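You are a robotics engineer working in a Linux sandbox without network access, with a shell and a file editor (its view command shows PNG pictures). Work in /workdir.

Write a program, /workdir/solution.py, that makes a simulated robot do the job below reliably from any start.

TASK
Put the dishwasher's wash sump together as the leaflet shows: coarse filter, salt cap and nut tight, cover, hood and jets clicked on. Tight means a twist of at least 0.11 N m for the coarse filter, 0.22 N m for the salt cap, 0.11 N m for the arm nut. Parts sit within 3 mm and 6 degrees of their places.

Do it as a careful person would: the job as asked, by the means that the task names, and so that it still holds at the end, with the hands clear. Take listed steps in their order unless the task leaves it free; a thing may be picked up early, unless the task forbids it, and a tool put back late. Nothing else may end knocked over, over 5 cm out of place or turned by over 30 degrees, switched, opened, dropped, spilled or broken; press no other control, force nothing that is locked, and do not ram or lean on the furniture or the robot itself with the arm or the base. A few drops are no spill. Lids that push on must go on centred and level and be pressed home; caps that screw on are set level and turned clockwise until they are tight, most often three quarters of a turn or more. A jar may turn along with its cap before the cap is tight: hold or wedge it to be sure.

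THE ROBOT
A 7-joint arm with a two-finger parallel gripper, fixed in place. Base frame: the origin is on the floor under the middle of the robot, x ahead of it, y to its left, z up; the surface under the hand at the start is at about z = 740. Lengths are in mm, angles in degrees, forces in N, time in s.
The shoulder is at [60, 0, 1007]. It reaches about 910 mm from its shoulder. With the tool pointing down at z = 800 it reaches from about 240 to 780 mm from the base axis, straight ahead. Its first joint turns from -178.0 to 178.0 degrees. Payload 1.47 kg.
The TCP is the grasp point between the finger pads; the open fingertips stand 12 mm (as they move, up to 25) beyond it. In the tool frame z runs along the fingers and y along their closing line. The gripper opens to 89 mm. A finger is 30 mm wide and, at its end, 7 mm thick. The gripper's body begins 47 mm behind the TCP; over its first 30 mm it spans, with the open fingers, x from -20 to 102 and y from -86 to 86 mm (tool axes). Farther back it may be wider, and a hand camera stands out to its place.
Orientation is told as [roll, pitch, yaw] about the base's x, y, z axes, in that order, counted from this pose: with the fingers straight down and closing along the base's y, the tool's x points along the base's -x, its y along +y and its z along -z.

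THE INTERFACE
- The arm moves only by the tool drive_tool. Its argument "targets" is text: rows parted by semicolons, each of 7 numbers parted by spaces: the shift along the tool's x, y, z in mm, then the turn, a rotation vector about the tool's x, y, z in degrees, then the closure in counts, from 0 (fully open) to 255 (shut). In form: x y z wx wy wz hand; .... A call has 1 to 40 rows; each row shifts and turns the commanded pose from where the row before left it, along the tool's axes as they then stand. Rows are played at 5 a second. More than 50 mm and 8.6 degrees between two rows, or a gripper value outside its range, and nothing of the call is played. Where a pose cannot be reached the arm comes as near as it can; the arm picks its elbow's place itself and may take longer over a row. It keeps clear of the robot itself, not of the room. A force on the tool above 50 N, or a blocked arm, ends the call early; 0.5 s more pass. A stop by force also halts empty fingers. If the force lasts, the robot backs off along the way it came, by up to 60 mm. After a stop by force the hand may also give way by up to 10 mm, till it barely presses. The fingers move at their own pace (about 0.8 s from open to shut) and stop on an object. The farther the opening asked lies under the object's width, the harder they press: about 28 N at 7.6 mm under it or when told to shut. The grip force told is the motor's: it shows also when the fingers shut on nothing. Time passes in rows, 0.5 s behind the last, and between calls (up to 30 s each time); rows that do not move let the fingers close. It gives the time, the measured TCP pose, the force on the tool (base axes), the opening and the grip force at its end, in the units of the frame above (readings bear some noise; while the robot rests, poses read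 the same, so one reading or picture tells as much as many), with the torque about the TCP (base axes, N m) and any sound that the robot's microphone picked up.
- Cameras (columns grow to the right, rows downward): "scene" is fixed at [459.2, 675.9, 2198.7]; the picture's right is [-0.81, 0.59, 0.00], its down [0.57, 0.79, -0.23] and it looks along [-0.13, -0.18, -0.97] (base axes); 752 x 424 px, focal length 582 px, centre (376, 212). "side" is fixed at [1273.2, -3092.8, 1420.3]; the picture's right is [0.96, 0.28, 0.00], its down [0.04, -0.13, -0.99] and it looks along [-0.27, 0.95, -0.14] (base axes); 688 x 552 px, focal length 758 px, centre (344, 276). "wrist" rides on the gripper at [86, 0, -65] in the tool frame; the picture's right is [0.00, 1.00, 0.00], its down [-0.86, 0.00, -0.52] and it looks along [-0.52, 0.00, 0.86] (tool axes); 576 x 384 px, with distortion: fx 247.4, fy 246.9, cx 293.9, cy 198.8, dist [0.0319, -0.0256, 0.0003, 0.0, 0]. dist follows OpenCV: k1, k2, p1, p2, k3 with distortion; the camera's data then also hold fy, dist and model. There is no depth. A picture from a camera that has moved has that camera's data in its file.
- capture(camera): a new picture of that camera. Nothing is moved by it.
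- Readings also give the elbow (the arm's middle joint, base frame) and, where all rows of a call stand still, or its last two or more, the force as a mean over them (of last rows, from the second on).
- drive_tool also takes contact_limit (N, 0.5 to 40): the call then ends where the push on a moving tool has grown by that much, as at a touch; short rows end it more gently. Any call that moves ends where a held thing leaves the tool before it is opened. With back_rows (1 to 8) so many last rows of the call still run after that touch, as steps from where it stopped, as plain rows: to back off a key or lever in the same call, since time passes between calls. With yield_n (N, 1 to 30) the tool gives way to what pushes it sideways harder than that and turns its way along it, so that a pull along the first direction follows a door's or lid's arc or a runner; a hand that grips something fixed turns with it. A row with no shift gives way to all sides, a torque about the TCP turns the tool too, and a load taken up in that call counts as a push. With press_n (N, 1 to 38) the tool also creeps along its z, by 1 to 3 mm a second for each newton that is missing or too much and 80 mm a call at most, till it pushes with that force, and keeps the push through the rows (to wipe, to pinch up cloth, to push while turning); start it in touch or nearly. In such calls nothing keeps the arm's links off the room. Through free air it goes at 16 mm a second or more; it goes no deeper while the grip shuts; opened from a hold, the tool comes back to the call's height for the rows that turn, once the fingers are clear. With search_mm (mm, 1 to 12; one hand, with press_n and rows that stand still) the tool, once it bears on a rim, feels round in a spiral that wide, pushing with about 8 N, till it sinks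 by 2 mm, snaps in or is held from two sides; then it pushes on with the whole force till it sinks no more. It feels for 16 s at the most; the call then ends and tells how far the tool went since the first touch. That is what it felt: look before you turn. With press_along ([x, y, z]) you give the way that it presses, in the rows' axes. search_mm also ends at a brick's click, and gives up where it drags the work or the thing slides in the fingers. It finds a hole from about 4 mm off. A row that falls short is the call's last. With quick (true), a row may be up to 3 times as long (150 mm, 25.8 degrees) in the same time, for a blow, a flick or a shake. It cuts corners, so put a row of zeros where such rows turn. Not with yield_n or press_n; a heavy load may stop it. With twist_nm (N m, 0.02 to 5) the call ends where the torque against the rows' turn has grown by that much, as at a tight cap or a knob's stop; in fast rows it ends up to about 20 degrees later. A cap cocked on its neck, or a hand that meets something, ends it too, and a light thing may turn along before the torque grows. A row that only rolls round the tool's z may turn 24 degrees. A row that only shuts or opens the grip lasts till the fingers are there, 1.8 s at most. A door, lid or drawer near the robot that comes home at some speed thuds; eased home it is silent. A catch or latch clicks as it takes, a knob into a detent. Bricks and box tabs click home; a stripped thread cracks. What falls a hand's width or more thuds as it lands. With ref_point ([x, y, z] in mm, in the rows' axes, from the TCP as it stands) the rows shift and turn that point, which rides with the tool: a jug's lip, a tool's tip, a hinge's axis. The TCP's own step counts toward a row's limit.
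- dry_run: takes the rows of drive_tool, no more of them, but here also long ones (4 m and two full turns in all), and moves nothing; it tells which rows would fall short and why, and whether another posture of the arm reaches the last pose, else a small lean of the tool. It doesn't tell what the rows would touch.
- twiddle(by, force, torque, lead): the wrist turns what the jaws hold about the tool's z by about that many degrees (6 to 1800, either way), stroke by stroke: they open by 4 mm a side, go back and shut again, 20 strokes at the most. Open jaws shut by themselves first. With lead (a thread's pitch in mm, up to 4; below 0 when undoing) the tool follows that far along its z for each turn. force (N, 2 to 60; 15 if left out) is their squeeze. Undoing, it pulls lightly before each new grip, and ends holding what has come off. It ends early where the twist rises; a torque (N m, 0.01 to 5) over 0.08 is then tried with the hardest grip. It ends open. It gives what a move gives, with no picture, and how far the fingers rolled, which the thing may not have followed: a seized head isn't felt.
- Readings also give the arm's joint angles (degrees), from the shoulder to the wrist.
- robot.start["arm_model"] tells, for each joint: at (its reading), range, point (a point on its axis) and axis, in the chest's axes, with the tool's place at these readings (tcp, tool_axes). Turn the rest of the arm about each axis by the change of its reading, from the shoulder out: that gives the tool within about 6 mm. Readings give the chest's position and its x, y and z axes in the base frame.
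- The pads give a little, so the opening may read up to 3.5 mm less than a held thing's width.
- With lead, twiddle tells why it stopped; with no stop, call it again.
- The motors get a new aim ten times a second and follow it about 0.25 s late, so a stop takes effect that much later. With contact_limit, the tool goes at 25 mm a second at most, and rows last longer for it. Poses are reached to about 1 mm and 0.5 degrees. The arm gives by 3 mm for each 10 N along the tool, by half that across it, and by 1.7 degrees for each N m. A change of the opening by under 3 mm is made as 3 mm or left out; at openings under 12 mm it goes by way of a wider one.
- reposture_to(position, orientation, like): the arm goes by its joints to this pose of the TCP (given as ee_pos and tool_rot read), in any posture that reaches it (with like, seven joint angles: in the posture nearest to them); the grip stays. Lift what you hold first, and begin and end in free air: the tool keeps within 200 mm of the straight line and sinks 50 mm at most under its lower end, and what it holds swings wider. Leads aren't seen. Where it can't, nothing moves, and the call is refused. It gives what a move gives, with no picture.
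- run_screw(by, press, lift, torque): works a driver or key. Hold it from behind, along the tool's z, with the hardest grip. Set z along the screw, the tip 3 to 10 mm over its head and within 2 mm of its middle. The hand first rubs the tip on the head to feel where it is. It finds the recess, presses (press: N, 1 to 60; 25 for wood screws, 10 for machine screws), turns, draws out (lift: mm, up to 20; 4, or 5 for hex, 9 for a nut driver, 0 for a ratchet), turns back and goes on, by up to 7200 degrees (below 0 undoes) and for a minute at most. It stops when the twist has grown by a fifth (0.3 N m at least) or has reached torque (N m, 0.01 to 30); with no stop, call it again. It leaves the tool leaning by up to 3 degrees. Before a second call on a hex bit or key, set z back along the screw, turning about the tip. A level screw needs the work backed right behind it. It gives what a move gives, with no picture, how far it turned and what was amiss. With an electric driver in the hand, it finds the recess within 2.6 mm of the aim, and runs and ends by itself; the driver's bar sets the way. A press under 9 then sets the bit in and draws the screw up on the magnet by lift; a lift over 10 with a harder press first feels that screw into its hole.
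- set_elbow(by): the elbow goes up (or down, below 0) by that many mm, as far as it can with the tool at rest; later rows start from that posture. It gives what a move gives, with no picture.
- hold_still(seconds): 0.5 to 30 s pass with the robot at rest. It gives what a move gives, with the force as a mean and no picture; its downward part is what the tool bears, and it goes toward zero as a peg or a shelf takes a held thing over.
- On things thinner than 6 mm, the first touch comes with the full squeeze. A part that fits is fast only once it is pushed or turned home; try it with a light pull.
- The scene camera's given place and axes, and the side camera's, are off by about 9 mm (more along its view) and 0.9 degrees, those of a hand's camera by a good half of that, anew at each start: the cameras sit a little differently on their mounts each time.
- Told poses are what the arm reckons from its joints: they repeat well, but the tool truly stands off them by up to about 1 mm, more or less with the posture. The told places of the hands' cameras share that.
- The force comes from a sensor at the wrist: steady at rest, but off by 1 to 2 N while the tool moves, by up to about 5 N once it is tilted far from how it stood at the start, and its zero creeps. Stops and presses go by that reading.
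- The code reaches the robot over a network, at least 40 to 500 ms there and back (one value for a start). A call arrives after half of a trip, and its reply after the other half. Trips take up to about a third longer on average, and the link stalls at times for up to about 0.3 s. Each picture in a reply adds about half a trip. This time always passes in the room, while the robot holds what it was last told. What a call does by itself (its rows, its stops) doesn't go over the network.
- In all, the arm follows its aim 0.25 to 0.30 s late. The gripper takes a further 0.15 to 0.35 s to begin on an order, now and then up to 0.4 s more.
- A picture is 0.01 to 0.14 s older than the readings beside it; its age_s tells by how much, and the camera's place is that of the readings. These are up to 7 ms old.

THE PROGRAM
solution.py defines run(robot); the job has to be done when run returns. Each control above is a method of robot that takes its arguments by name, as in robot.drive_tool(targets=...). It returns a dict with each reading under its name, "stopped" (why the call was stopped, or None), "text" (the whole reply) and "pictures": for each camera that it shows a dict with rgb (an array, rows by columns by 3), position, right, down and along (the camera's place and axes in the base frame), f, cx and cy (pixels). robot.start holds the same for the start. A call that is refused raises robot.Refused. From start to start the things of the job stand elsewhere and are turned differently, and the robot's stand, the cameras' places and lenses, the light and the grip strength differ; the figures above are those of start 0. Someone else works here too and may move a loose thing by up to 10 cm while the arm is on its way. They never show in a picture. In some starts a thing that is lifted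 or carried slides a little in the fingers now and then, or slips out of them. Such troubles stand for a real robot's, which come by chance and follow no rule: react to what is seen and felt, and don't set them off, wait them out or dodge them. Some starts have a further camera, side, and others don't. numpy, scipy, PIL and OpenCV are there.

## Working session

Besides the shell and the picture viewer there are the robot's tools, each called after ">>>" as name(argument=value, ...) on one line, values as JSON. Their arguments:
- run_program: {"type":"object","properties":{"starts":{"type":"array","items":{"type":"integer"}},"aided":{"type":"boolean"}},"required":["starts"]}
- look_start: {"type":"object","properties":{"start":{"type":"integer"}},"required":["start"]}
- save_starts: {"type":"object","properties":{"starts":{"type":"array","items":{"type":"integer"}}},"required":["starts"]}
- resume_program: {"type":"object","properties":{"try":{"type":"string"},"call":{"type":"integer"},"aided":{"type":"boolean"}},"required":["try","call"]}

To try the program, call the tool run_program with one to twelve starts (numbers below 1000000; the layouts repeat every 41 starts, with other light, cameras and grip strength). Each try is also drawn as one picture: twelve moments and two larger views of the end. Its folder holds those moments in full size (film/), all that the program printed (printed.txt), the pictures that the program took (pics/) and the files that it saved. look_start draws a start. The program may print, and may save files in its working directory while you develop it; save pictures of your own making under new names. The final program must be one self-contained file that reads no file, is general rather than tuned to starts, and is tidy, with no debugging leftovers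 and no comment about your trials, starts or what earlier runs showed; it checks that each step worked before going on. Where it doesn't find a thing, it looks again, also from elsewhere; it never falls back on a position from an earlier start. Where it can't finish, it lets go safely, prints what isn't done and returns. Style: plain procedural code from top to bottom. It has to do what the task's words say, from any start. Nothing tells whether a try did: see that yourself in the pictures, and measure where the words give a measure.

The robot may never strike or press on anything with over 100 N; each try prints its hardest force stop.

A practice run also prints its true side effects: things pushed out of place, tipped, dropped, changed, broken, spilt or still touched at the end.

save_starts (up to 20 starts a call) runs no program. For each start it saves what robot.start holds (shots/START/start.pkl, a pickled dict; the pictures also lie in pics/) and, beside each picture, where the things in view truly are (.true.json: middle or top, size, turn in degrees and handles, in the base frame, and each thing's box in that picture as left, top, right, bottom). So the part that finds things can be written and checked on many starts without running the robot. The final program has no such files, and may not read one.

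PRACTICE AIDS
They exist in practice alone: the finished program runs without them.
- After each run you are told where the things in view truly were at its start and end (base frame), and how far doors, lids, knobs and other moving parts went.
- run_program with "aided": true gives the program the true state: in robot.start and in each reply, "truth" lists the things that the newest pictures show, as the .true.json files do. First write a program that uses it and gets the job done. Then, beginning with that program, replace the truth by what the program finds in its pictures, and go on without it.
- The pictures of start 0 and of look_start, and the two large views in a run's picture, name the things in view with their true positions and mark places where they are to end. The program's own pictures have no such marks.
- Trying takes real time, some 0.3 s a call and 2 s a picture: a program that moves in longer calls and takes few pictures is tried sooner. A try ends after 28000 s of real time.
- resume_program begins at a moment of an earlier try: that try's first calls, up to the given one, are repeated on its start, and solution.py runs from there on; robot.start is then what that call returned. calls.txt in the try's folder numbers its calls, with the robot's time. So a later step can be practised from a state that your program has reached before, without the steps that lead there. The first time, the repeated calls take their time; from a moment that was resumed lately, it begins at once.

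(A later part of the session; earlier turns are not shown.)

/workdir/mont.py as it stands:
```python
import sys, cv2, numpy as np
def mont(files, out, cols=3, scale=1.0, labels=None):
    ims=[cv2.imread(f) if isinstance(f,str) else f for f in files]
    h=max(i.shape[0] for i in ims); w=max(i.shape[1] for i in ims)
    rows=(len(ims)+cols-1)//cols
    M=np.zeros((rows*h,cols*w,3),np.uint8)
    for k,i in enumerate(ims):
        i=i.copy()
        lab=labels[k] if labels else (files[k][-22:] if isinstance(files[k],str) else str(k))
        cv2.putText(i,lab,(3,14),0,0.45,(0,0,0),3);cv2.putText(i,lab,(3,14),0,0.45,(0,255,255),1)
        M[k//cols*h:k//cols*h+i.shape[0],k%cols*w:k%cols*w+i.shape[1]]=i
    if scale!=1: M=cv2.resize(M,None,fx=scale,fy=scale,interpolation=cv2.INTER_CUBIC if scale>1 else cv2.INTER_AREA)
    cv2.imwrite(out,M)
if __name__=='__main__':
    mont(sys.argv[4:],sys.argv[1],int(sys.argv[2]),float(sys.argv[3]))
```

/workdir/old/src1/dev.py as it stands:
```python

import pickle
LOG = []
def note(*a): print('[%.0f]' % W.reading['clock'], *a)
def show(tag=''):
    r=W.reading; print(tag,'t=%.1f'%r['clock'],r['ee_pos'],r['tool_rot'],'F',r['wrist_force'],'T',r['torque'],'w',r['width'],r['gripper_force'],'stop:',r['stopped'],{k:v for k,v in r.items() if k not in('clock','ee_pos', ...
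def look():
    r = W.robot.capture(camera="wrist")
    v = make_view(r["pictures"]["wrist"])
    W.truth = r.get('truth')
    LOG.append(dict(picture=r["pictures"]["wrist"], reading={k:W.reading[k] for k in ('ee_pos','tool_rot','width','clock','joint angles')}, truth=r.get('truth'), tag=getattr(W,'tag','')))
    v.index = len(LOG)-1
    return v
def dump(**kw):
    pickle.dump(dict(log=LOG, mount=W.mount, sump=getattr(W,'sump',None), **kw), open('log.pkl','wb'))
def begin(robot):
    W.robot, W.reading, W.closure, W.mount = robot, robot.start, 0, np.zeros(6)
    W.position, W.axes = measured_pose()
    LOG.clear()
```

```bash
cd /workdir/src; cat g_plan.py h_handle.py
```

```text
# ---------------------------------------------------------------- keeping clear of things

def column(x, y, radius, top):
    """Points on the side and the top of an upright cylinder that stands on the table."""
    count = max(8, int(radius))
    rings = [circle(radius, z, count)[0] for z in np.arange(top, W.sump[2], -10.0)]
    rings += [circle(r, top, count)[0] for r in np.arange(radius - 8, 0, -8.0)]
    return np.concatenate(rings) + [x, y, 0]


def block(u0, u1, v0, v1, top, spacing=10.0):
    """Points on a block that stands on the table, square to the sump."""
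    u, v, z = np.meshgrid(*(np.linspace(a, b, int(abs(b - a) / spacing) + 2) for a, b in ((u0, u1), (v0, v1), (0, top))))
    skin = (u == u0) | (u == u1) | (v == v0) | (v == v1) | (z == top)
    return on_sump(u[skin], v[skin], z[skin])


def points_of(thing):
    """Points on the outside of a part."""
    radius, height = size_of(thing.kind)
    corners = [corner for corner in PROFILES[thing.kind] if corner[0] > 0]
    corners += [(r, (z + z2) / 2) for (r, z), (r2, z2) in zip(corners, corners[1:]) if z2 - z > 12]
    points = [circle(r, z, max(8, int(r)))[0] for r, z in corners] + [circle(radius / 2, height, 6)[0]]
    if thing.kind == "spray arm":
        points += [[[x, side * (20.5 - 0.064 * abs(x)), z] for x in np.linspace(-145, 145, 37)
                    for side in (-1, 1) for z in (0, 16)], [[x, 0, 24] for x in PEGS]]
    return thing.foot + np.concatenate(points) @ thing.axes.T


def room_points():
    """The sump, the leaflet, the wall and the neighbouring kit."""
    shapes = [("bowl", 50, 43), ("pump", 27, 33), ("valve", 14, 31), ("salt", 27, 43),
              ("tower", 13.5, 84), ("tower", 7, 105), ("tower", 4.5, 118)]
    points = [column(*on_sump(*BOSSES[name][:2])[:2], radius, W.sump[2] + top) for name, radius, top in shapes]
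    points += [block(-73, 73, -108, 108, 12), block(33, 57, -132, 132, 8), block(-220, 300, 390, 391, 400, 20),
               block(-66, 142, -490, -372, 30, 14), block(-54, 94, -478, -384, 80, 14), block(-54, 94, -465, -395, 113, 14), block(-190, -105, -450, -366, 20, 14)]
    u, v, turn = W.leaflet
    along, up, back = np.meshgrid(np.linspace(-212, 212, 36), np.linspace(0, 265, 24), [0, 0.5, 1])
    keep = (back == 0) | (abs(along) == 212)
    depth = 0.51 * up + back * (193 - 0.728 * up)
    points.append(on_sump(u, v) + depth[keep, None] * direction(W.sump[3] + turn)
                  + along[keep, None] * direction(W.sump[3] + turn + 90) + up[keep, None] * UP)
    return np.concatenate(points + [W.rest])


def obstacles(but=None):
    return np.concatenate([room_points()] + [points_of(thing) for thing in W.loose + W.fitted if thing is not but])


def hand_boxes(opening):
    """The hand as boxes in the tool's frame, on the +y side: lowest and highest corners."""
    y, tip = opening / 2, tip_length(opening)
    return np.array([[[-15.5, y, tip - 41], [15.5, y + 7.5, tip]],
                     [[-9, y, tip - 41], [9, y + 14, tip - 9]],
                     [[-17, y, tip - 60], [17, y + 24, tip - 41]],
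                     [[-20, 0, -77], [20, y + 42, tip - 55]],
                     [[-20, 0, -110], [102, 52, -47]],
                     [[-48, 0, -260], [48, 62, -77]]])


def clearance(points, position, axes, openings):
    """The least distance between the hand, at any of these openings, and the points."""
    local = (points - position) @ axes
    local[:, 1] = abs(local[:, 1])
    local = local[(local[:, 0] > -70) & (local[:, 0] < 125) & (local[:, 1] < 110) & (local[:, 2] < 50)]
    boxes = np.concatenate([hand_boxes(opening) for opening in openings])
    outside = np.maximum(boxes[:, None, 0] - local, local - boxes[:, None, 1])
    return (np.linalg.norm(np.maximum(outside, 0), axis=2) + np.minimum(outside.max(2), 0)).min(initial=20.0)


def carried(position=None, axes=None):
    """The held part as it stands with the tool in that pose (or in its present one)."""
    position, axes = measured_pose() if position is None else (position, axes)
    return make_thing(W.held.kind, position + axes @ W.held.foot, axes @ W.held.axes)


def depth_under_tcp(axes):
    """How far the hand and what it holds reach under the TCP."""
    tip = tip_length(W.reading["width"])
    points = np.array([[-15.5, 0, tip], [15.5, 0, tip], [102, 0, -47], [-48, 0, -77]])
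    if W.held:
        points = np.concatenate([points, points_of(W.held)])
    return -(points @ axes[2]).min()


def room_on_way(poses, points, opening):
    """The least clearance of the hand and of what it holds along these poses, up to 10 mm."""
    points = points[points[:, 2] > min(position[2] - depth_under_tcp(axes) for position, axes in poses[::4]) - 15]
    room = min(clearance(points, *pose, [opening]) for pose in poses)
    if W.held:
        swept = np.concatenate([position + points_of(W.held) @ axes.T for position, axes in poses])
        room = min(room, cKDTree(points).query(swept, distance_upper_bound=20)[0].min())
    return min(room, 10) - 5 * (not all(in_reach(*pose, spare=0) for pose in poses[::2]))


def travel(position, heading, lean, opening=None):
    """Go up, across at the lowest height that clears everything, and down to a pose."""
    start, position, angles, points = W.position, np.array(position, float), heading_and_lean(W.axes), obstacles()
    floor = W.sump[2] + CARRY_HEIGHT + max(depth_under_tcp(W.axes), depth_under_tcp(tool_axes(heading, lean)))
    room, corners = -np.inf, None
    for level in floor + np.arange(0, 200, 15.0):
        ends = [np.array([*end[:2], max(end[2], level)]) for end in (start, position)]
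        found = room_on_way(path_from(ends[0], *angles, ends[1], heading, lean, 12), points, opening or W.reading["width"])
        if found > room + 0.5:
            room, corners = found, ends
        if room > 9:
            break
    if room < 8: note("NARROW WAY", room)
    if corners[0][2] > start[2] + 1:
        go(path_from(start, *angles, corners[0], *angles, 25))
    if opening is not None:
        W.closure = counts(opening)
    poses = path_from(corners[0], *angles, corners[1], heading, lean, 40)
    go(poses)
    raise_elbow()
    if corners[1][2] > position[2] + 1:
        go(path_from(corners[1], heading, lean, position, heading, lean, 25))


def go(poses):
    """Drive through free air, where any stop is a mishap."""
    stopped = drive(poses)
    if W.held and W.reading["width"] < 0.55 * W.grip_width:
        raise Lost("the %s slipped out of the fingers" % W.held.kind)
    if stopped:
        raise Failure("the arm was stopped: " + stopped)
    if np.linalg.norm(measured_pose()[0] - W.position) > 6:
        W.position, W.axes = measured_pose()
        raise Failure("the arm fell short of its pose" + str(W.reading["joint angles"]))

# ---------------------------------------------------------------- picking up and setting down

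def grasp_position(thing, axes):
    """Where the TCP has to be to grip an upright part with the tool at these axes."""
    width, tips = GRIPS[thing.kind]
    tips = max(thing.foot[2] + tips, W.sump[2] + 0.8) - thing.foot[2]
    slant = axes[2, 0]
    inset = 10.0 if thing.kind in SEALS else min(8.0, 40 * abs(slant))
    point = thing.foot + (tips + (15 - inset) * abs(slant)) * UP
    if thing.kind in SEALS:
        point = point + (size_of(thing.kind)[0] - 1) * axes[:, 1]
    return point + np.sign(slant) * inset * axes[:, 0] - tip_length(width) * axes[:, 2]


def jaw_gap(kind):
    """The opening with which the fingers go round a part."""
    return GRIPS[kind][0] + (8.5 if kind in SEALS else 11)


def pose_margin(points, position, axes, openings):
    """The room round the hand on its way down to a pose; below zero where it cannot get there."""
    if not all(in_reach(position + rise * UP, axes) for rise in (0, 70)):
        return -99.0
    return min(clearance(points, position + rise * UP, axes, openings) for rise in (0, 30, 60))


def plan_grasp(thing, extra=(), leans=(0, 10, -10, 20, -20, 30, 38, 45)):
    """The best heading and lean to grip the thing with, or None where there is no room."""
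    points = np.concatenate([obstacles(but=thing), *extra])
    points = points[np.linalg.norm(points[:, :2] - thing.foot[:2], axis=1) < 260]
    headings = bearing(thing.foot) + np.arange(-150, 151, 10.0)
    if thing.kind == "spray arm":
        along = np.degrees(np.arctan2(thing.axes[1, 0], thing.axes[0, 0]))
        headings = [h for h in (along, along + 180) if abs(wrap(h - bearing(thing.foot))) < MAX_SWING]
    now, best = heading_and_lean(W.axes)[0] - bearing(W.position), (-np.inf, None)
    for lean in (SEAL_LEAN,) if thing.kind in SEALS else leans:
        for heading in headings:
            axes = tool_axes(heading, lean)
            room = pose_margin(points, grasp_position(thing, axes), axes, (GRIPS[thing.kind][0], jaw_gap(thing.kind)))
            value = min(room, 9) + 2 * min(room, 2) - 4 - abs(wrap(heading - bearing(thing.foot)) - wrap(now)) / 120 - 6 * (lean != 0) - abs(lean) / 20
            if room > (-2.2 if thing.kind in RINGS else 1) and value > best[0]:
                best = (value, (heading, lean))
        if best[0] > 3:
            break
    return best[1]


def sight(thing):
    """Look at a part from where the hand is, and set its place right; False if it is not there."""
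    view = look()
    shifts = level_shifts(9, 0.75)
    thing.foot = thing.foot + shifts[edge_score(thing, [view], shifts).argmax()]
    if thing.kind == "spray arm":
        turn_arm(thing, [view], np.arange(-9, 9.1, 1.0), both_ways=False)
    refine(thing, [view], np.eye(3)[:2], [UP] if thing.kind == "spray arm" else [])
    note("sight", thing.kind, round(thing.score, 2), miss(thing))
    return thing.score > 0.3


def lower(height, limit=3.0, step=1.5):
    """Go down gently till the TCP is at that height or something is touched; True at a touch."""
    position, axes = W.position, W.axes
    stopped = move([*position[:2], height], step=step, contact_limit=limit)
    if stopped:
        W.position, W.axes = np.array([*position[:2], W.position[2]]), axes
    if W.held and W.reading["width"] < 0.55 * W.grip_width:
        raise Lost("the %s slipped out of the fingers" % W.held.kind)
    return bool(stopped)


def pick_up(thing):
    """Grip a loose part where it lies; returns the lean of the grip."""
    plan = plan_grasp(thing)
    if plan is None:
        raise Failure("there is no room to grip the " + thing.kind)
    heading, lean = plan
    note("pick", thing.kind, in_sump(thing.foot).round(), "heading", round(wrap(heading - W.sump[3])), "lean", lean)
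    hover = grasp_position(thing, tool_axes(heading, lean))
    hover[2] = max(hover[2] + 25, W.sump[2] + CARRY_HEIGHT + 28)
    travel(hover, heading, lean, jaw_gap(thing.kind))
    if not sight(thing):
        raise Lost("the %s is not where it was" % thing.kind)
    if thing.kind == "spray arm":
        along = np.degrees(np.arctan2(thing.axes[1, 0], thing.axes[0, 0]))
        heading += wrap(2 * (along - heading)) / 2
    position = grasp_position(thing, tool_axes(heading, lean))
    move([*position[:2], hover[2]], heading, lean)
    correct_pose(0.9)
    top = position[2] + size_of(thing.kind)[1] - GRIPS[thing.kind][1] + 4
    if (top < hover[2] and lower(top, 4, 5)) or (lower(position[2], 4, 2.5) and W.position[2] > position[2] + 3.2):
        raise Lost("the fingers met something at the " + thing.kind)
    W.grip_width = set_opening(0)
    if abs(W.grip_width - GRIPS[thing.kind][0]) > 2.5:
        raise Lost("the fingers missed the " + thing.kind + str(W.grip_width))
    position, axes = measured_pose()
    W.held = make_thing(thing.kind, (thing.foot - position) @ axes, W.axes.T @ thing.axes)
    W.held.foot[1] = 2 - size_of(thing.kind)[0] if thing.kind in SEALS else 0
    W.loose = [other for other in W.loose if other is not thing]
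    return lean


def check_grip():
    """Look at the held part; returns how far it has slid (mm) and turned (degrees) in the fingers."""
    view = look()
    expected, seen = carried(view.tcp, view.tool), carried(view.tcp, view.tool)
    x, y, z = view.tool.T
    if seen.kind in SEALS:
        refine(seen, [view], np.eye(3), np.eye(3)[:2], (5, 4, 2.5, 1.5))
    else:
        refine(seen, [view], [x, y, z], [y], (4, 2.5, 1.5))
    slide = (seen.foot - expected.foot) @ view.tool
    turn = np.degrees(Rotation.from_matrix(seen.axes @ expected.axes.T).as_rotvec()) @ view.tool
    note("in hand", "%.2f -> %.2f" % (edge_score(expected, [view])[0], seen.score), slide.round(1), turn.round(1), W.reading["width"], miss(seen))
    if seen.kind in SEALS and seen.score > 0.3:
        W.held = make_thing(seen.kind, (seen.foot - view.tcp) @ view.tool, view.tool.T @ seen.axes)


def let_go(rise, gap=None):
    """Open the fingers a little and draw them up off the part."""
    thing = carried()
    set_opening(gap or GRIPS[thing.kind][0] + 8)
    W.held = None
    go(path_from(W.position, *heading_and_lean(W.axes), W.position + rise * UP, *heading_and_lean(W.axes), 12))
    return thing


def tcp_for(foot, axes):
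    """Where the TCP has to be for the held part's foot to be there."""
    return foot - axes @ W.held.foot


def set_aside(extra=()):
    """Stand the held part on a free spot of the table that the hand reaches straight from above."""
    kind, (heading, lean) = W.held.kind, heading_and_lean(W.axes)
    points = np.concatenate([obstacles(), *extra])
    spots = on_sump(*np.mgrid[-170:200:15, -330:310:15].reshape(2, -1))
    room = cKDTree(points[:, :2]).query(spots[:, :2])[0] - size_of(kind)[0]
    value = np.minimum(room, 45) - np.linalg.norm(spots - W.position, axis=1) / 25
    value[(reach(spots.T) < 280) | (reach(spots.T) > 660) | (room < 12)] = -np.inf
    for spot in spots[np.argsort(-value)[:40]]:
        headings = sorted(bearing(spot) + np.arange(-150, 151, 15.0), key=lambda h: abs(wrap(h - heading)))
        for new_heading in headings:
            axes = tool_axes(new_heading, lean)
            if (pose_margin(points, tcp_for(spot, axes), axes, [jaw_gap(kind)]) > 8
                    and plan_grasp(make_thing(kind, spot), extra, leans=(0,))):
                note("set aside", kind, in_sump(spot).round())
                travel(tcp_for(spot + CARRY_HEIGHT * UP, axes), new_heading, lean)
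                position = tcp_for(spot, axes)
                lower(position[2] + 12, 3, 5) or lower(position[2] - 6)
                thing = let_go(size_of(kind)[1])
                W.loose.append(make_thing(kind, [*thing.foot[:2], W.sump[2]], np.eye(3)))
                return W.loose[-1]
    raise Failure("there is no free spot for the " + kind)


def locate(kind):
    """Search the table anew for a part of this kind."""
    others = [thing for thing in W.loose if thing.kind != kind]
    count = 1 if kind != "spray jet" else 3 - sum(thing.kind == kind for thing in W.fitted)
    for shift in (0,):
        found = find_parts(survey(shift), count * [kind], others)
        note("locate", [(in_sump(t.foot).round(), round(t.score, 2)) for t in found])
        if found:
            W.loose = others + found
            return found[0]
    raise Failure("the %s was not found" % kind)


def fetch(kind):
    """Take a part of this kind into the hand, gripped as its fitting needs."""
    thing = next((thing for thing in W.loose if thing.kind == kind), None) or locate(kind)
    if pick_up(thing) != 0 and kind not in SEALS:
        pick_up(set_aside())
```

```bash
cd /workdir/src; cat i_steps.py z_run.py dev.py
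```

```text
# ---------------------------------------------------------------- fitting the parts

def hover_over(foot, heading, rim):
    """Carry the held part to just over its place, clear of a rim at that height."""
    lean = heading_and_lean(W.axes)[1]
    axes = tool_axes(heading, lean)
    spot = np.array([*foot[:2], W.sump[2] + rim + 14])
    travel(tcp_for(spot, axes), heading, lean)
    check_grip()


def foot_height():
    return in_sump(carried().foot)[2]


def line_up(foot, entry):
    """Bring the held part to just over the height where it enters its place, and centre it there."""
    goal = tcp_for(np.array([*foot[:2], W.sump[2] + entry + 3]), W.axes)
    move([*goal[:2], W.position[2]])
    lower(goal[2], 3, 3)
    correct_pose(0.35)


def insert(foot, entry, depth):
    """Lower the held part till its foot is at that depth, feeling for the way in if it lands on a rim."""
    line_up(foot, entry)
    lower(W.position[2] - foot_height() + depth - 2.5)
    note("inserted to", round(foot_height(), 1), "of", depth, force())
    if foot_height() > depth + 2:
        drive(3 * [(W.position, W.axes)], press_n=9, search_mm=3)
        note("SEARCH", W.reading["stopped"], W.reading["ee_pos"], force())
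        W.position, W.axes = measured_pose()
        lower(W.position[2] - foot_height() + depth - 2.5)
        note("inserted to", round(foot_height(), 1), "of", depth, force())
    if foot_height() > depth + 2:
        raise Failure("the %s does not go in" % W.held.kind)


def push(lowest, limit):
    """Press down step by step till something snaps; the TCP stays over that height and under that force."""
    start, base, W.heard = W.position, force()[2], ""
    inward = -direction(bearing(start))
    for depth in np.arange(1.5, 22, 1.5):
        drive([(start - depth * UP + 0.2 * depth * inward, W.axes)] * 2)
        say("%.1f:%.0f" % (W.reading["ee_pos"][2] - lowest, force()[2]), end=" ")
        if "snap" in W.heard or force()[2] - base > limit or W.reading["ee_pos"][2] < lowest or W.reading["stopped"]:
            break
    move([*start[:2], W.reading["ee_pos"][2]], step=3)
    return "snap" in W.heard


def press_home(thing):
    """Click a part on with the shut fingertips."""
    top = thing.foot[2] + size_of(thing.kind)[1] + tip_length(0)
    move([*thing.foot[:2], max(top + 14, W.position[2])])
    set_opening(0)
    lower(top - 2)
    snapped = push(top - 2, 33)
    move(W.position + 20 * UP)
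    return snapped


def twist():
    return W.reading["torque"][2]


def screw(foot, first, last, pitch, torque):
    """Turn the held part clockwise in strokes between two headings till it takes that torque; returns the turn."""
    kind, total, snug = W.held.kind, 0.0, False
    lowest = foot[2] + GRIPS[kind][1] + tip_length(GRIPS[kind][0])
    height, base = W.position[2], twist()
    for _ in range(30):
        position = W.position
        if snug:
            for turn in np.arange(1.5, min(first - last, 60), 1.5):
                drive([(position, tool_axes(first - turn))] * 2)
                say("%.2f" % (twist() - base), end=" ")
                if twist() - base > torque:
                    return total + turn
            snug = False
        else:
            far = height - lowest > pitch * (first - last + 250) / 360
            turns = np.linspace(0, first - last, int((first - last) / (20 if far else 8)) + 2)
            snug = bool(drive([(position - (0.8 + pitch * (40 if far else turn) / 360) * UP, tool_axes(first - turn))
                               for turn in turns], twist_nm=0.6 * torque))
            turn = wrap(first - bearing(foot)) - wrap(heading_and_lean(W.axes)[0] - bearing(foot))
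        total += turn
        say("|%d F%.0f,%.0f T%.2f" % (total, np.hypot(*force()[:2]), force()[2], twist() - base), end=" ")
        height = max(lowest, height - pitch * turn / 360)
        set_opening(GRIPS[kind][0] + 8)
        heading = first - turn
        move([*foot[:2], height], heading, 0)
        drive([(W.position, tool_axes(h)) for h in np.linspace(heading, first, int(turn / 22) + 2)[1:]] + [(W.position, tool_axes(first))])
        base = twist()
        if abs(set_opening(0) - GRIPS[kind][0]) > 3:
            raise Lost("the %s came off its thread" % kind)
    raise Failure("the %s does not get tight" % kind)


def sits(thing, shown_from=-1.0):
    """Look whether the part is in its place."""
    view = look()
    seen = make_thing(thing.kind, thing.foot, thing.axes)
    seen.shown = lambda points: points[:, 2] > shown_from
    rises = np.arange(-3, 20, 0.5)
    scores = edge_score(seen, [view], rises[:, None] * UP)
    seen.foot = seen.foot + rises[scores.argmax()] * UP
    refine(seen, [view], np.eye(3), np.eye(3)[:2])
    note("SITS", thing.kind, "rise", rises[scores.argmax()], "score %.2f %.2f" % (scores.max(), seen.score),
         (seen.foot - thing.foot).round(1), "tilt %.1f" % tilt_of(seen), miss(thing))
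    return abs(rises[scores.argmax()]) < 2.2 and scores.max() > 0.25


def seat(kind, boss, height):
    return make_thing(kind, on_sump(*BOSSES[boss][:2], height), turned(W.sump[3] + 90))


def back_off(thing, gap=None):
    """Let go of the fitted part and rise till it is in full view."""
    let_go(size_of(thing.kind)[1] - GRIPS[thing.kind][1] + 22, gap)


def drop_in(kind, boss, height, heading, rim, entry, shown_from):
    """Fit a part that only has to be lowered into its place."""
    thing = seat(kind, boss, height)
    fetch(kind)
    if kind == "spray arm":
        heading = 90 if W.held.axes[0, 0] > 0 else -90
    hover_over(thing.foot, W.sump[3] + heading, rim)
    insert(thing.foot, entry, height)
    back_off(thing)
    if kind == "bearing ring":
        move(W.position + 15 * UP)
    sits(thing, shown_from)
    return thing


def click_on(kind, boss, height, heading):
    thing = seat(kind, boss, height)
    fetch(kind)
    hover_over(thing.foot, W.sump[3] + heading, 46)
    insert(thing.foot, BOSSES[boss][2], height + 1.5)
    snapped = push(W.position[2] - 3.5, 27)
    back_off(thing)
    if not (snapped or press_home(thing)):
        raise Failure("the %s does not click on" % kind)
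    sits(thing)
    return thing


def screw_on(kind, boss, height, first, last, rim, start, pitch, torque):
    thing = seat(kind, boss, height)
    fetch(kind)
    hover_over(thing.foot, W.sump[3] + first, rim)
    insert(thing.foot, rim, start)
    total = screw(thing.foot, W.sump[3] + first, W.sump[3] + last, pitch, torque)
    note("tight after", total)
    back_off(thing)
    sits(thing, 30 if kind == "coarse filter" else -1)
    return thing


def lay_seal(kind, boss, height):
    thing = seat(kind, boss, height)
    fetch(kind)
    rim = BOSSES[boss][2]
    points, over = obstacles(), thing.foot + (rim - height + 14) * UP
    choices = [(heading, tool_axes(heading, SEAL_LEAN)) for heading in bearing(over) + np.arange(-150, 151, 10.0)]
    now = heading_and_lean(W.axes)[0]
    heading = max(choices, key=lambda c: min(pose_margin(points, tcp_for(over, c[1]), c[1], [12]), 9) - abs(wrap(c[0] - now)) / 120)[0]
    note("seal heading", wrap(heading - W.sump[3]))
    hover_over(thing.foot, heading, 46)
    line_up(thing.foot, rim + 3)
    lower(W.position[2] - foot_height() + rim - 2, 1.5)
    note("seal down to", foot_height() - rim)
    let_go(25, 11)
    if not sits(thing):
        comb(thing, boss)
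        sits(thing)
    return thing


def comb(thing, boss):
    """Push a seal down its boss with a finger on either side."""
    gap = 2 * PROFILES[thing.kind][0][0] + 2
    top = thing.foot[2] + 3.6 + tip_length(gap)
    for heading in (-125, -60) if boss == "salt" else (-125, 140):
        travel([*thing.foot[:2], top + 32], W.sump[3] + heading, 0, gap)
        correct_pose(0.4)
        lower(top - 1, 6)
        note("comb", W.position[2] - top)
        move([*thing.foot[:2], top + 40], step=12)


def measure_arm():
    """Look how far the spray arm has turned on its tower."""
    arm = next(thing for thing in W.fitted if thing.kind == "spray arm")
    view, before = look(), arm.axes
    choices = [make_thing(arm.kind, arm.foot, turned(angle) @ before) for angle in np.arange(-30, 30.1, 0.5)]
    best = refine(max(choices, key=lambda choice: edge_score(choice, [view])[0]), [view], [], [UP])
    arm.axes = best.axes
    note("arm yaw", round(np.degrees(np.arctan2(arm.axes[1, 0], arm.axes[0, 0])) - W.sump[3], 1), round(best.score, 2), miss(arm))
    return arm


def click_jet(peg):
    arm = next(thing for thing in W.fitted if thing.kind == "spray arm")
    fetch("spray jet")
    heading = W.sump[3] + (-90 if peg > 0 else 90)
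    hover_over(arm.foot + peg * arm.axes[:, 0], heading, 125)
    measure_arm()
    thing = make_thing("spray jet", arm.foot + peg * arm.axes[:, 0] + 16 * UP)
    insert(thing.foot, 112, 105)
    snapped = push(W.position[2] - 12, 21)
    back_off(thing)
    if not snapped:
        raise Failure("a jet does not click on")
    sits(thing)
    return thing


def make_room_for_arm():
    """Move the nut and the jets that the fitted arm would keep the hand from."""
    arm = [points_of(seat("spray arm", "tower", 88))]
    for thing in [thing for thing in W.loose if thing.kind in ("arm nut", "spray jet")]:
        if plan_grasp(thing, arm, leans=(0,)) is None:
            pick_up(thing)
            set_aside(arm)


STEPS = [
    (drop_in, "fine filter", "bowl", 12, 115, 46, 24, 28),
    (drop_in, "filter plate", "bowl", 39, 115, 58, 44, 4),
    (screw_on, "coarse filter", "bowl", 22, 120, -120, 58, 26.7, 4.8, 0.18),
    (drop_in, "check valve", "valve", 12, -110, 44, 32, 19),
    (drop_in, "impeller", "pump", 12, -120, 44, 34, 21),
    (lay_seal, "pump seal", "pump", 22),
    (click_on, "valve hood", "valve", 21, -110),
    (click_on, "pump cover", "pump", 26, -125),
    (lay_seal, "salt seal", "salt", 26),
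    (screw_on, "salt cap", "salt", 30, -45, -128, 46, 36.8, 3.2, 0.33),
    (drop_in, "bearing ring", "tower", 84, 0, 118, 106, -1),
    (drop_in, "spray arm", "tower", 88, 90, 118, 106, -1),
    (screw_on, "arm nut", "tower", 107, 130, -130, 118, 113.9, 1.2, 0.18),
    (click_jet, PEGS[0]), (click_jet, PEGS[1]), (click_jet, PEGS[2]),
]


def attempt(step, *details):
    """Do a step; where its part gets lost, look for it and begin again."""
    kind = details[0] if step is not click_jet else "spray jet"
    for _ in range(3):
        try:
            W.fitted.append(step(*details))
            return
        except Lost as mishap:
            note("LOST", mishap)
            W.held = None
            W.reading = W.robot.hold_still(seconds=1.5)
            look()
            set_opening(min(GRIPS[kind][0] + 11, 88))
            travel(W.position + 100 * UP, W.sump[3], 31)
            look()
            note([(in_sump(t['centre']).round(), t['tilt']) for t in W.truth or [] if kind in t['name']])
            W.loose = [t for t in W.loose if t.kind != kind or kind == 'spray jet']
            locate(kind)
    raise Failure("gave up")


def run(robot):
    begin(robot)
    W.held, W.heard, W.loose, W.fitted, W.rest, W.leaflet = None, "", [], [], np.zeros((0, 3)), (140, 20, 0)
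    try:
        measure_sump(find_sump())
        take_stock()
        for step in STEPS:
            W.tag = str(step[1])
            if step[1] == "spray arm":
                make_room_for_arm()
            try:
                attempt(*step)
            except Failure as failure:
                note("FAILED", failure)
                if W.held:
                    move(W.position + 30 * UP); set_aside()
                if step[1] == "spray arm": break
        travel(on_sump(-100, 0, 250), W.sump[3], 31)
        look()
    except Failure as failure:
        note("FAILED", failure)
    finally:
        dump()

import pickle
LOG = []
np.set_printoptions(suppress=True, legacy='1.25')
NOTES=[]
def say(*a,end='\n'): NOTES.append(' '.join(map(str,a))+end)
def note(*a):
    say('[%.0f]' % W.reading['clock'], *a)
    if a[0] in ('LOST','FAILED'): print(NOTES[-1][:110].strip())
def miss(thing):
    T=[t for t in getattr(W,'truth',None) or [] if t['name'].replace('pump imp','imp')==thing.kind]
    if not T: return ''
    t=min(T,key=lambda t:np.linalg.norm(t['centre']-middle(thing)))
    c=middle(thing)+(3*UP if thing.kind=='spray arm' else 0)
    return 'TRUE%s t%s'%((np.array(t['centre'])-c).round(1),t['tilt'])+(' y%.0f'%wrap(t['yaw']+180-W.sump[3]) if thing.kind=='spray arm' else '')
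def look():
    r = W.robot.capture(camera="wrist")
    v = make_view(r["pictures"]["wrist"])
    W.truth = r.get('truth')
    p=dict(r["pictures"]["wrist"]); p['rgb']=cv2.imencode('.png',p['rgb'])[1]
    import sys, copy
    LOG.append(dict(picture=p, reading={k:W.reading[k] for k in ('ee_pos','tool_rot','width','clock','joint angles')}, truth=r.get('truth'), tag=getattr(W,'tag','')+' '+sys._getframe(1).f_code.co_name,
        state=copy.deepcopy({k:[SimpleNamespace(kind=t.kind,foot=t.foot,axes=t.axes) for t in x] if isinstance(x,list) else x for k,x in vars(W).items() if k not in ('robot','reading','truth')})))
    v.index = len(LOG)-1
    return v
def dump(**kw):
    open('notes.txt','w').write(''.join(NOTES))
    pickle.dump(dict(log=LOG, mount=W.mount, sump=getattr(W,'sump',None), **kw), open('log.pkl','wb'))
def begin(robot):
    W.robot, W.reading, W.closure, W.mount, W.tag = robot, robot.start, 0, np.zeros(6), ''
    W.position, W.axes = measured_pose()
    LOG.clear(); NOTES.clear()
```

```bash
cd /workdir; ls; cat mk.sh; ls runs; cat off.py sh.py; cat runs/024_start6/notes.txt | cut -c1-220
```

```text
ba2.pkl
ba2.py
e20.py
e21.py
fit3.pkl
mk.sh
mont.py
mos.py
off.py
old
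pics
prof.py
runs
sh.py
shots
solution.py
src
start0
t1.py
t2.py
t3.py
v
x1.py
cd /workdir && cat src/[a-y]_*.py src/dev.py src/z_run.py $1 > solution.py && python -m pyflakes solution.py 2>/dev/null | grep -v "redefinition\|unused"; python -c "import solution"
003_start3
004_start14
005_start3
006_start3
007_start3
008_start0
008_start1
008_start10
008_start11
008_start2
008_start3
008_start4
008_start5
008_start6
008_start7
008_start8
008_start9
009_start3
010_start3
011_start3
012_start3
013_start3
014_start3
015_start3
016_start3
017_start3
018_start3
019_start20
019_start3
020_start20
021_start20
022_start3
023_start3
024_start0
024_start1
024_start10
024_start2
024_start5
024_start6
025_start1
import glob,pickle,json,sys,time
exec(''.join(open(f).read() for f in sorted(glob.glob('/workdir/src/[a-y]_*.py'))))
exec(open('/workdir/src/dev.py').read())
from mont import mont
def load(d):
    D=pickle.load(open(d+'/log.pkl','rb')); W.mount=D['mount'];W.sump=D['sump'];V=[]
    for e in D['log']:
        W.reading=e['reading']; e['picture']['rgb']=e['picture']['rgb'] if e['picture']['rgb'].ndim==3 else cv2.imdecode(e['picture']['rgb'],1); v=make_view(e['picture']); v.tag=e['tag']; v.state=e.get('state'); v.truth=e['truth']; v.clock=e['reading']['clock']; v.index=len(V); V.append(v)
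    return V
def back(v,px,z):
    axes,place=camera(v); K=np.array([[v.focal[0],0,v.centre[0]],[0,v.focal[1],v.centre[1]],[0,0,1]])
    n=cv2.undistortPoints(np.array([[px]],float),K,v.dist)[0,0]; d=np.r_[n,1]@axes
    return place+d*(W.sump[2]+z-place[2])/d[2]
def overlay(v,things,centre=None,k=3.2,half=50,dots=True):
    c=project(v,middle(things[0]) if centre is None else centre); x0,y0=int(c[0])-half,int(c[1])-half
    I=cv2.warpAffine(v.rgb[...,::-1],np.array([[k,0,-k*x0],[0,k,-k*y0]],float),(int(2*half*k),)*2,flags=cv2.INTER_CUBIC); I=(255*(I/255)**0.7).astype(np.uint8)
    for t in things if dots else []:
        for q in project(v,outline(t,v)[0]): cv2.circle(I,tuple(np.round((q-[x0,y0])*k*16).astype(int)),12,(0,0,255) if 'pump seal' not in t.kind else (255,255,0),-1,cv2.LINE_AA,4)
    return I
import sys,pickle,cv2
from mont import mont
d=sys.argv[1]; D=pickle.load(open(d+'/log.pkl','rb'))['log']
for e in D: e['picture']['rgb']=e['picture']['rgb'] if e['picture']['rgb'].ndim==3 else cv2.imdecode(e['picture']['rgb'],1)
sel=sys.argv[2] if len(sys.argv)>2 else ''
idx=[i for i,e in enumerate(D) if any(s in e['tag'] for s in sel.split(','))] if not sel[:1].isdigit() else eval('list(range(%s))'%sel.replace(':',',')) if ':' in sel else [int(x) for x in sel.split(',')]
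idx=[i for i in idx if i<len(D)]
full=len(sys.argv)>3
ims=[D[i]['picture']['rgb'][...,::-1].copy() if full else D[i]['picture']['rgb'][110:384,150:440,::-1].copy() for i in idx]
mont(ims,'v/a.png',3 if full else 6,1.0,['%d %s'%(i,D[i]['tag']) for i in idx])
[5] sump score (0.7845687, array([372., 470., 740.,  46.]))
[66] sump [383.21 469.68 740.    45.1 ] mount [-0.   -0.49 -0.42  1.14 -9.93 -0.9 ] agreement 0.703125
[86] leaflet (205.0, 89.0, -10.0) [('impeller', [-164.0, 297.0, 0.0], 0.42)] 16
[86] pick fine filter [115. 303.   0.] heading 21 lean 20
[120] sight fine filter 0.78 TRUE[ 1.2 -1.2  0.2] t0
[130] set aside fine filter [-80. 300.   0.]
[143] pick fine filter [-79. 301.   0.] heading 10 lean 0
[145] sight fine filter 0.75 TRUE[ 1.6 -0.7  0.2] t0
[160] in hand 0.49 -> 0.63 [ 1.1 -0.2  0. ] [-0.  -0.4 -0. ] 48.0 TRUE[ 1.5 -0.5  0. ] t0
[171] inserted to 11.8 of 12 [0.3 0.2 0.6]
[174] SITS fine filter rise -1.0 score 0.78 0.78 [-1.   0.9  0.6] tilt 0.5 TRUE[ 1.7 -0.4  0.2] t0
[174] pick filter plate [-138.  198.    0.] heading 135 lean 0
[177] sight filter plate 0.65 TRUE[ 1.9 -0.3 -0.5] t0
[192] in hand 0.45 -> 0.47 [-0.  -0.   0.2] [-0.  -1.5  0. ] 55.2 TRUE[ 2.4 -1.1  0.2] t0
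[201] inserted to 42.3 of 39 [-0.1  0.1 -0.1]
[211] STOP stopped in row 3: it sank and bears again, or is held from two sides;  55.2 [344.3, 509.0, 810.2] [-0.2, -0.7, 2.5]
[211] SEARCH stopped in row 3: it sank and bears again, or is held from two sides; the commanded pose is now the measured one [344.3, 509.0, 810.2] [-0.2 -0.7  2.5]
[212] inserted to 37.3 of 39 [0.3 0.  0.5]
[215] SITS filter plate rise 0.0 score 0.65 0.63 [-1.   0.6  1.6] tilt 0.3 TRUE[ 0.7 -0.4 -0.5] t0
[215] pick coarse filter [ 94. 172.   0.] heading 123 lean -10
[218] sight coarse filter 0.7 TRUE[ 1.9 -0.9  0.2] t0
[225] set aside coarse filter [-110.  210.    0.]
[239] pick coarse filter [-109.  210.    0.] heading 125 lean 0
[240] sight coarse filter 0.71 TRUE[ 1.6 -1.   0.2] t0
[252] in hand 0.63 -> 0.62 [-0.1 -0.   0.4] [-0.  -0.1 -0. ] 54.1 TRUE[ 0.9 -0.7  0.3] t0
[264] inserted to 26.5 of 26.7 [-1.2 -2.1  1.3]
|240 F3,4 T0.01 [283] STOP stopped in row 16: the torque grew by the amount asked; the commanded  53.6 [345.6, 508.3, 822.6] [1.1, -0.4, 1.5]
|347 F1,2 T-0.10 0.16 0.17 0.18 [294] tight after 351.9020109791587
[296] SITS coarse filter rise -0.5 score 0.66 0.69 [-2.4  1.   1.4] tilt 1.6 TRUE[ 1.7 -1.4  0.2] t0
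[296] pick check valve [  89. -112.    0.] heading 79 lean 0
[302] sight check valve 0.6 TRUE[ 1.2 -1.3  0. ] t0
[317] in hand 0.27 -> 0.41 [-4.   0.5  1.7] [ 0.  -1.2 -0. ] 11.5 TRUE[ 2.  -2.7  2.6] t1
[324] inserted to 28.8 of 12 [-0.2 -0.2  0.8]
[327] STOP stopped in row 3: it sank and bears again, or is held from two sides;  11.5 [409.3, 375.9, 798.7] [-0.1, -0.4, 1.4]
[327] SEARCH stopped in row 3: it sank and bears again, or is held from two sides; the commanded pose is now the measured one [409.3, 375.9, 798.7] [-0.1 -0.4  1.4]
[328] inserted to 11.5 of 12 [-0.4 -0.4  1.4]
[331] SITS check valve rise -1.5 score 0.41 0.39 [ 0.   0.  -0.5] tilt 0.9 TRUE[ 0.7 -0.7  0. ] t0
[331] pick impeller [-164.  297.    0.] heading -65 lean 0
[335] sight impeller 0.53 TRUE[ 2.2 -0.7 -0. ] t0
[348] in hand 0.44 -> 0.41 [-0.3  0.6  1.3] [ 0.   1.8 -0. ] 13.6 TRUE[ 1.2 -1.9  1.9] t0
[358] inserted to 11.6 of 12 [-0.5 -0.5  3.2]
[361] SITS impeller rise -1.5 score 0.67 0.80 [-0.5 -0.9 -2. ] tilt 2.5 TRUE[ 0.3 -0.9 -0. ] t0
[361] pick pump seal [ 109. -251.    9.] heading -92 lean 35.0
[365] sight pump seal 0.78 TRUE[ 1.4 -1.1  0.2] t0
[374] seal heading -71.6037453368418
[379] in hand 0.37 -> 0.45 [-0.8 -0.9 -1. ] [1.  0.5 0.7] 4.0 TRUE[-3.4  1.1  0.2] t2
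[388] seal down to 1.1319859541808484
[391] SITS pump seal rise 11.5 score 0.50 0.55 [-0.8 -0.7 11.4] tilt 0.9 TRUE[-3.7  1.1  8.2] t20
[402] comb -1.0
[420] comb 11.864699788769485
[422] SITS pump seal rise 4.5 score 0.54 0.58 [ 2.4 -0.3  2.2] tilt 4.3 TRUE[-8.7 -2.9  6.2] t36
[422] pick valve hood [ -60. -308.    0.] heading 108 lean 0
[425] sight valve hood 0.78 TRUE[ 0.7 -1.  -0.5] t0
[444] in hand 0.57 -> 0.66 [-1.7  0.5  0.4] [-0. -1. -0.] 32.8 TRUE[ 1.3 -1.2  0.6] t0
[454] inserted to 22.2 of 22.5 [ 0.2 -0.3  0.5]
3.5:3 3.4:6 3.4:8 3.3:12 3.3:14 3.2:18 3.0:20 2.3:21 1.4:21 [467] heard snap
0.2:22 [472] SITS valve hood rise -0.5 score 0.78 0.78 [-0.  -0.2 -0.1] tilt 0.9 TRUE[ 0.7 -1.7 -0.5] t0
[472] pick pump cover [ -9. 239.   0.] heading -78 lean 0
[477] sight pump cover 0.76 TRUE[ 0.6 -1.  -0. ] t0
[492] in hand 0.51 -> 0.60 [-0.4  0.5  0.4] [ 0.  -0.7  0. ] 51.5 TRUE[ 0.9 -1.1  0.8] t0
[500] inserted to 37.5 of 27.5 [-0.6 -0.4  1. ]
[518] SEARCH None [369.1, 417.4, 806.9] [2.4 1.9 6.1]
[520] inserted to 36.4 of 27.5 [-0.7 -0.2  2.2]
[520] FAILED the pump cover does not go in
[521] set aside pump cover [-50. 180.   0.]
[534] pick salt seal [  24. -254.    9.] heading -94 lean 35.0
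[539] sight salt seal 0.8 TRUE[ 1.  -1.1  0.2] t0
[550] seal heading -37.401205346401326
[554] in hand 0.32 -> 0.41 [-3.3  1.  -0.9] [ 0.5 -3.6  0.3] 4.0 TRUE[-2.3 -0.8  3.4] t4
[562] seal down to -0.4990319590470307
[565] SITS salt seal rise 10.5 score 0.48 0.50 [-0.4  0.5  9.6] tilt 0.7 TRUE[-0.3 -1.2 12.2] t25
[579] comb 2.8552452433150393
[589] comb 14.955245243315062
[591] SITS salt seal rise 10.0 score 0.43 0.41 [ 0.7 -0.2  9.6] tilt 1.4 TRUE[-0.3 -1.2 12.2] t25
[591] pick salt cap [115.  20.   0.] heading -10 lean 0
[594] sight salt cap 0.77 TRUE[ 0.9 -1.3 -0. ] t0
[608] in hand 0.53 -> 0.57 [ 0.4 -0.4 -0.7] [0.  0.6 0. ] 52.0 TRUE[ 0.4 -0.6  0.3] t0
[615] inserted to 47.6 of 36.8 [ 0.  -0.4  0.3]
[626] STOP stopped in row 3: it sank and bears again, or is held from two sides;  52.0 [463.2, 441.6, 813.2] [-0.4, 0.4, 0.9]
[626] SEARCH stopped in row 3: it sank and bears again, or is held from two sides; the commanded pose is now the measured one [463.2, 441.6, 813.2] [-0.4  0.4  0.9]
[627] inserted to 45.5 of 36.8 [-0.2  0.6  0.5]
[627] FAILED the salt cap does not go in
[628] set aside salt cap [-155. -285.    0.]
[640] pick bearing ring [ -51. -257.    9.] heading 3 lean 0
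[644] sight bearing ring 0.84 TRUE[ 0.9 -1.3  0.2] t0
[657] in hand 0.45 -> 0.49 [ 0.4 -1.  -0.3] [-0.   1.6 -0. ] 29.1 TRUE[ 1.2 -1.7 -0. ] t0
[667] inserted to 84.2 of 84 [-0.6  0.   0.6]
[671] SITS bearing ring rise -1.5 score 0.47 0.49 [1.  1.5 1.5] tilt 0.6 TRUE[ 1.  -0.8  0.2] t0
[671] pick spray jet [ 176. -240.    0.] heading -21 lean 10
[677] sight spray jet 0.71 TRUE[ 0.8 -1.6 -0. ] t0
[685] set aside spray jet [  40. -315.    0.]
[697] pick spray arm [-118.  -16.    0.] heading 92 lean 0
[702] sight spray arm 0.57 TRUE[ 1.5 -1.6 -0. ] t0 y92
[718] in hand 0.26 -> 0.35 [-1.1 -0.   0.4] [-0.  -0.7  0. ] 43.2 TRUE[ 1.1 -1.   0.8] t0 y91
[729] inserted to 88.0 of 88 [-0.7  0.2  0.4]
[732] SITS spray arm rise 0.0 score 0.36 0.35 [-0.7  0.6  0.5] tilt 0.5 TRUE[ 1.  -1.8 -0. ] t0 y91
[732] pick arm nut [-181. -204.    0.] heading 65 lean 0
[736] sight arm nut 0.65 TRUE[ 0.5 -0.3 -0. ] t0
[750] in hand 0.47 -> 0.50 [-1.5 -0.4  1. ] [ 0.  -0.2  0. ] 28.0 TRUE[-0.6 -0.5  1. ] t0
[758] inserted to 114.4 of 113.9 [-0.6  0.6 -0.4]
|260 F1,0 T0.00 |520 F2,0 T0.02 |780 F2,0 T-0.01 |1040 F1,0 T0.01 |1300 F3,1 T0.03 |1560 F2,0 T0.01 |1820 F2,0 T0.03 |2080 F3,1 T0.02 [860] STOP stopped in row 11: the torque grew by the amount asked; the commanded  28.0
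|2147 F1,1 T-0.17 0.16 0.17 0.17 0.19 [871] tight after 2153.901661913663
[874] SITS arm nut rise 0.0 score 0.71 0.72 [ 0.1 -0.2 -0.4] tilt 0.7 TRUE[ 1.  -0.8 -0. ] t0
[874] pick spray jet [ 112. -312.    0.] heading 103 lean 0
[878] sight spray jet 0.7 TRUE[ 1.5 -1.1 -0. ] t0
[892] in hand 0.19 -> 0.24 [-2.1 -0.4  1.5] [ 0.  -0.7 -0. ] 15.7 TRUE[0.8 0.2 1. ] t0
[892] arm yaw 91.4 0.32 TRUE[ 1.  -1.8 -0. ] t0 y91
[902] inserted to 102.7 of 105 [-0.4  0.   0.1]
10.8:0 9.9:1 8.6:2 8.0:3 7.6:5 7.2:6 6.8:7 6.4:8 6.0:10 5.5:11 5.2:12 [917] heard snap
4.4:13 [922] SITS spray jet rise -0.5 score 0.27 0.27 [-0.7  0.6  0.8] tilt 0.3 TRUE[-0.8 -2.7 -0. ] t0
[922] pick spray jet [ -73. -196.    0.] heading 79 lean 0
[925] sight spray jet 0.7 TRUE[ 1.4 -1.  -0. ] t0
[941] in hand 0.34 -> 0.60 [-2.6  0.3  0.9] [-0.  -1.5 -0. ] 16.0 TRUE[ 2.3 -1.3  1.3] t0
[941] arm yaw 89.4 0.34 TRUE[ 1.  -0.8 -0. ] t0 y90
[952] inserted to 102.8 of 105 [-0.5 -0.6  0.6]
12.0:2 11.9:3 11.7:4 11.2:7 10.9:8 10.7:9 10.6:10 10.3:13 [962] heard snap
9.6:14 [967] SITS spray jet rise 11.5 score 0.09 0.09 [-0.   0.8 11.2] tilt 1.5 TRUE[-0.5 -3.1 -0. ] t0
[967] pick spray jet [  41. -316.    0.] heading 0 lean 0
[973] sight spray jet 0.71 TRUE[ 0.3 -1.2 -0. ] t0
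[988] in hand 0.47 -> 0.62 [-1.4  0.4  1.2] [-0. -2.  0.] 16.0 TRUE[ 1.6 -1.   0.5] t0
[988] arm yaw 91.1 0.27 TRUE[ 1.  -1.8 -0. ] t0 y92
[998] inserted to 102.4 of 105 [-0.8  0.   0.2]
11.2:0 10.0:1 8.8:2 8.3:3 7.8:5 7.5:6 7.0:7 6.6:8 6.1:9 5.8:10 5.4:13 5.1:14 [1014] heard snap
4.4:15 [1019] SITS spray jet rise -0.5 score 0.53 0.71 [ 0.3  1.1 -0.7] tilt 1.6 TRUE[ 2.4 -0.4 -0. ] t0
```

```bash
cd /workdir; python sh.py runs/024_start6 seal; cat mont.py
```

```text
import sys, cv2, numpy as np
def mont(files, out, cols=3, scale=1.0, labels=None):
    ims=[cv2.imread(f) if isinstance(f,str) else f for f in files]
    h=max(i.shape[0] for i in ims); w=max(i.shape[1] for i in ims)
    rows=(len(ims)+cols-1)//cols
    M=np.zeros((rows*h,cols*w,3),np.uint8)
    for k,i in enumerate(ims):
        i=i.copy()
        lab=labels[k] if labels else (files[k][-22:] if isinstance(files[k],str) else str(k))
        cv2.putText(i,lab,(3,14),0,0.45,(0,0,0),3);cv2.putText(i,lab,(3,14),0,0.45,(0,255,255),1)
        M[k//cols*h:k//cols*h+i.shape[0],k%cols*w:k%cols*w+i.shape[1]]=i
    if scale!=1: M=cv2.resize(M,None,fx=scale,fy=scale,interpolation=cv2.INTER_CUBIC if scale>1 else cv2.INTER_AREA)
    cv2.imwrite(out,M)
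if __name__=='__main__':
    mont(sys.argv[4:],sys.argv[1],int(sys.argv[2]),float(sys.argv[3]))
```

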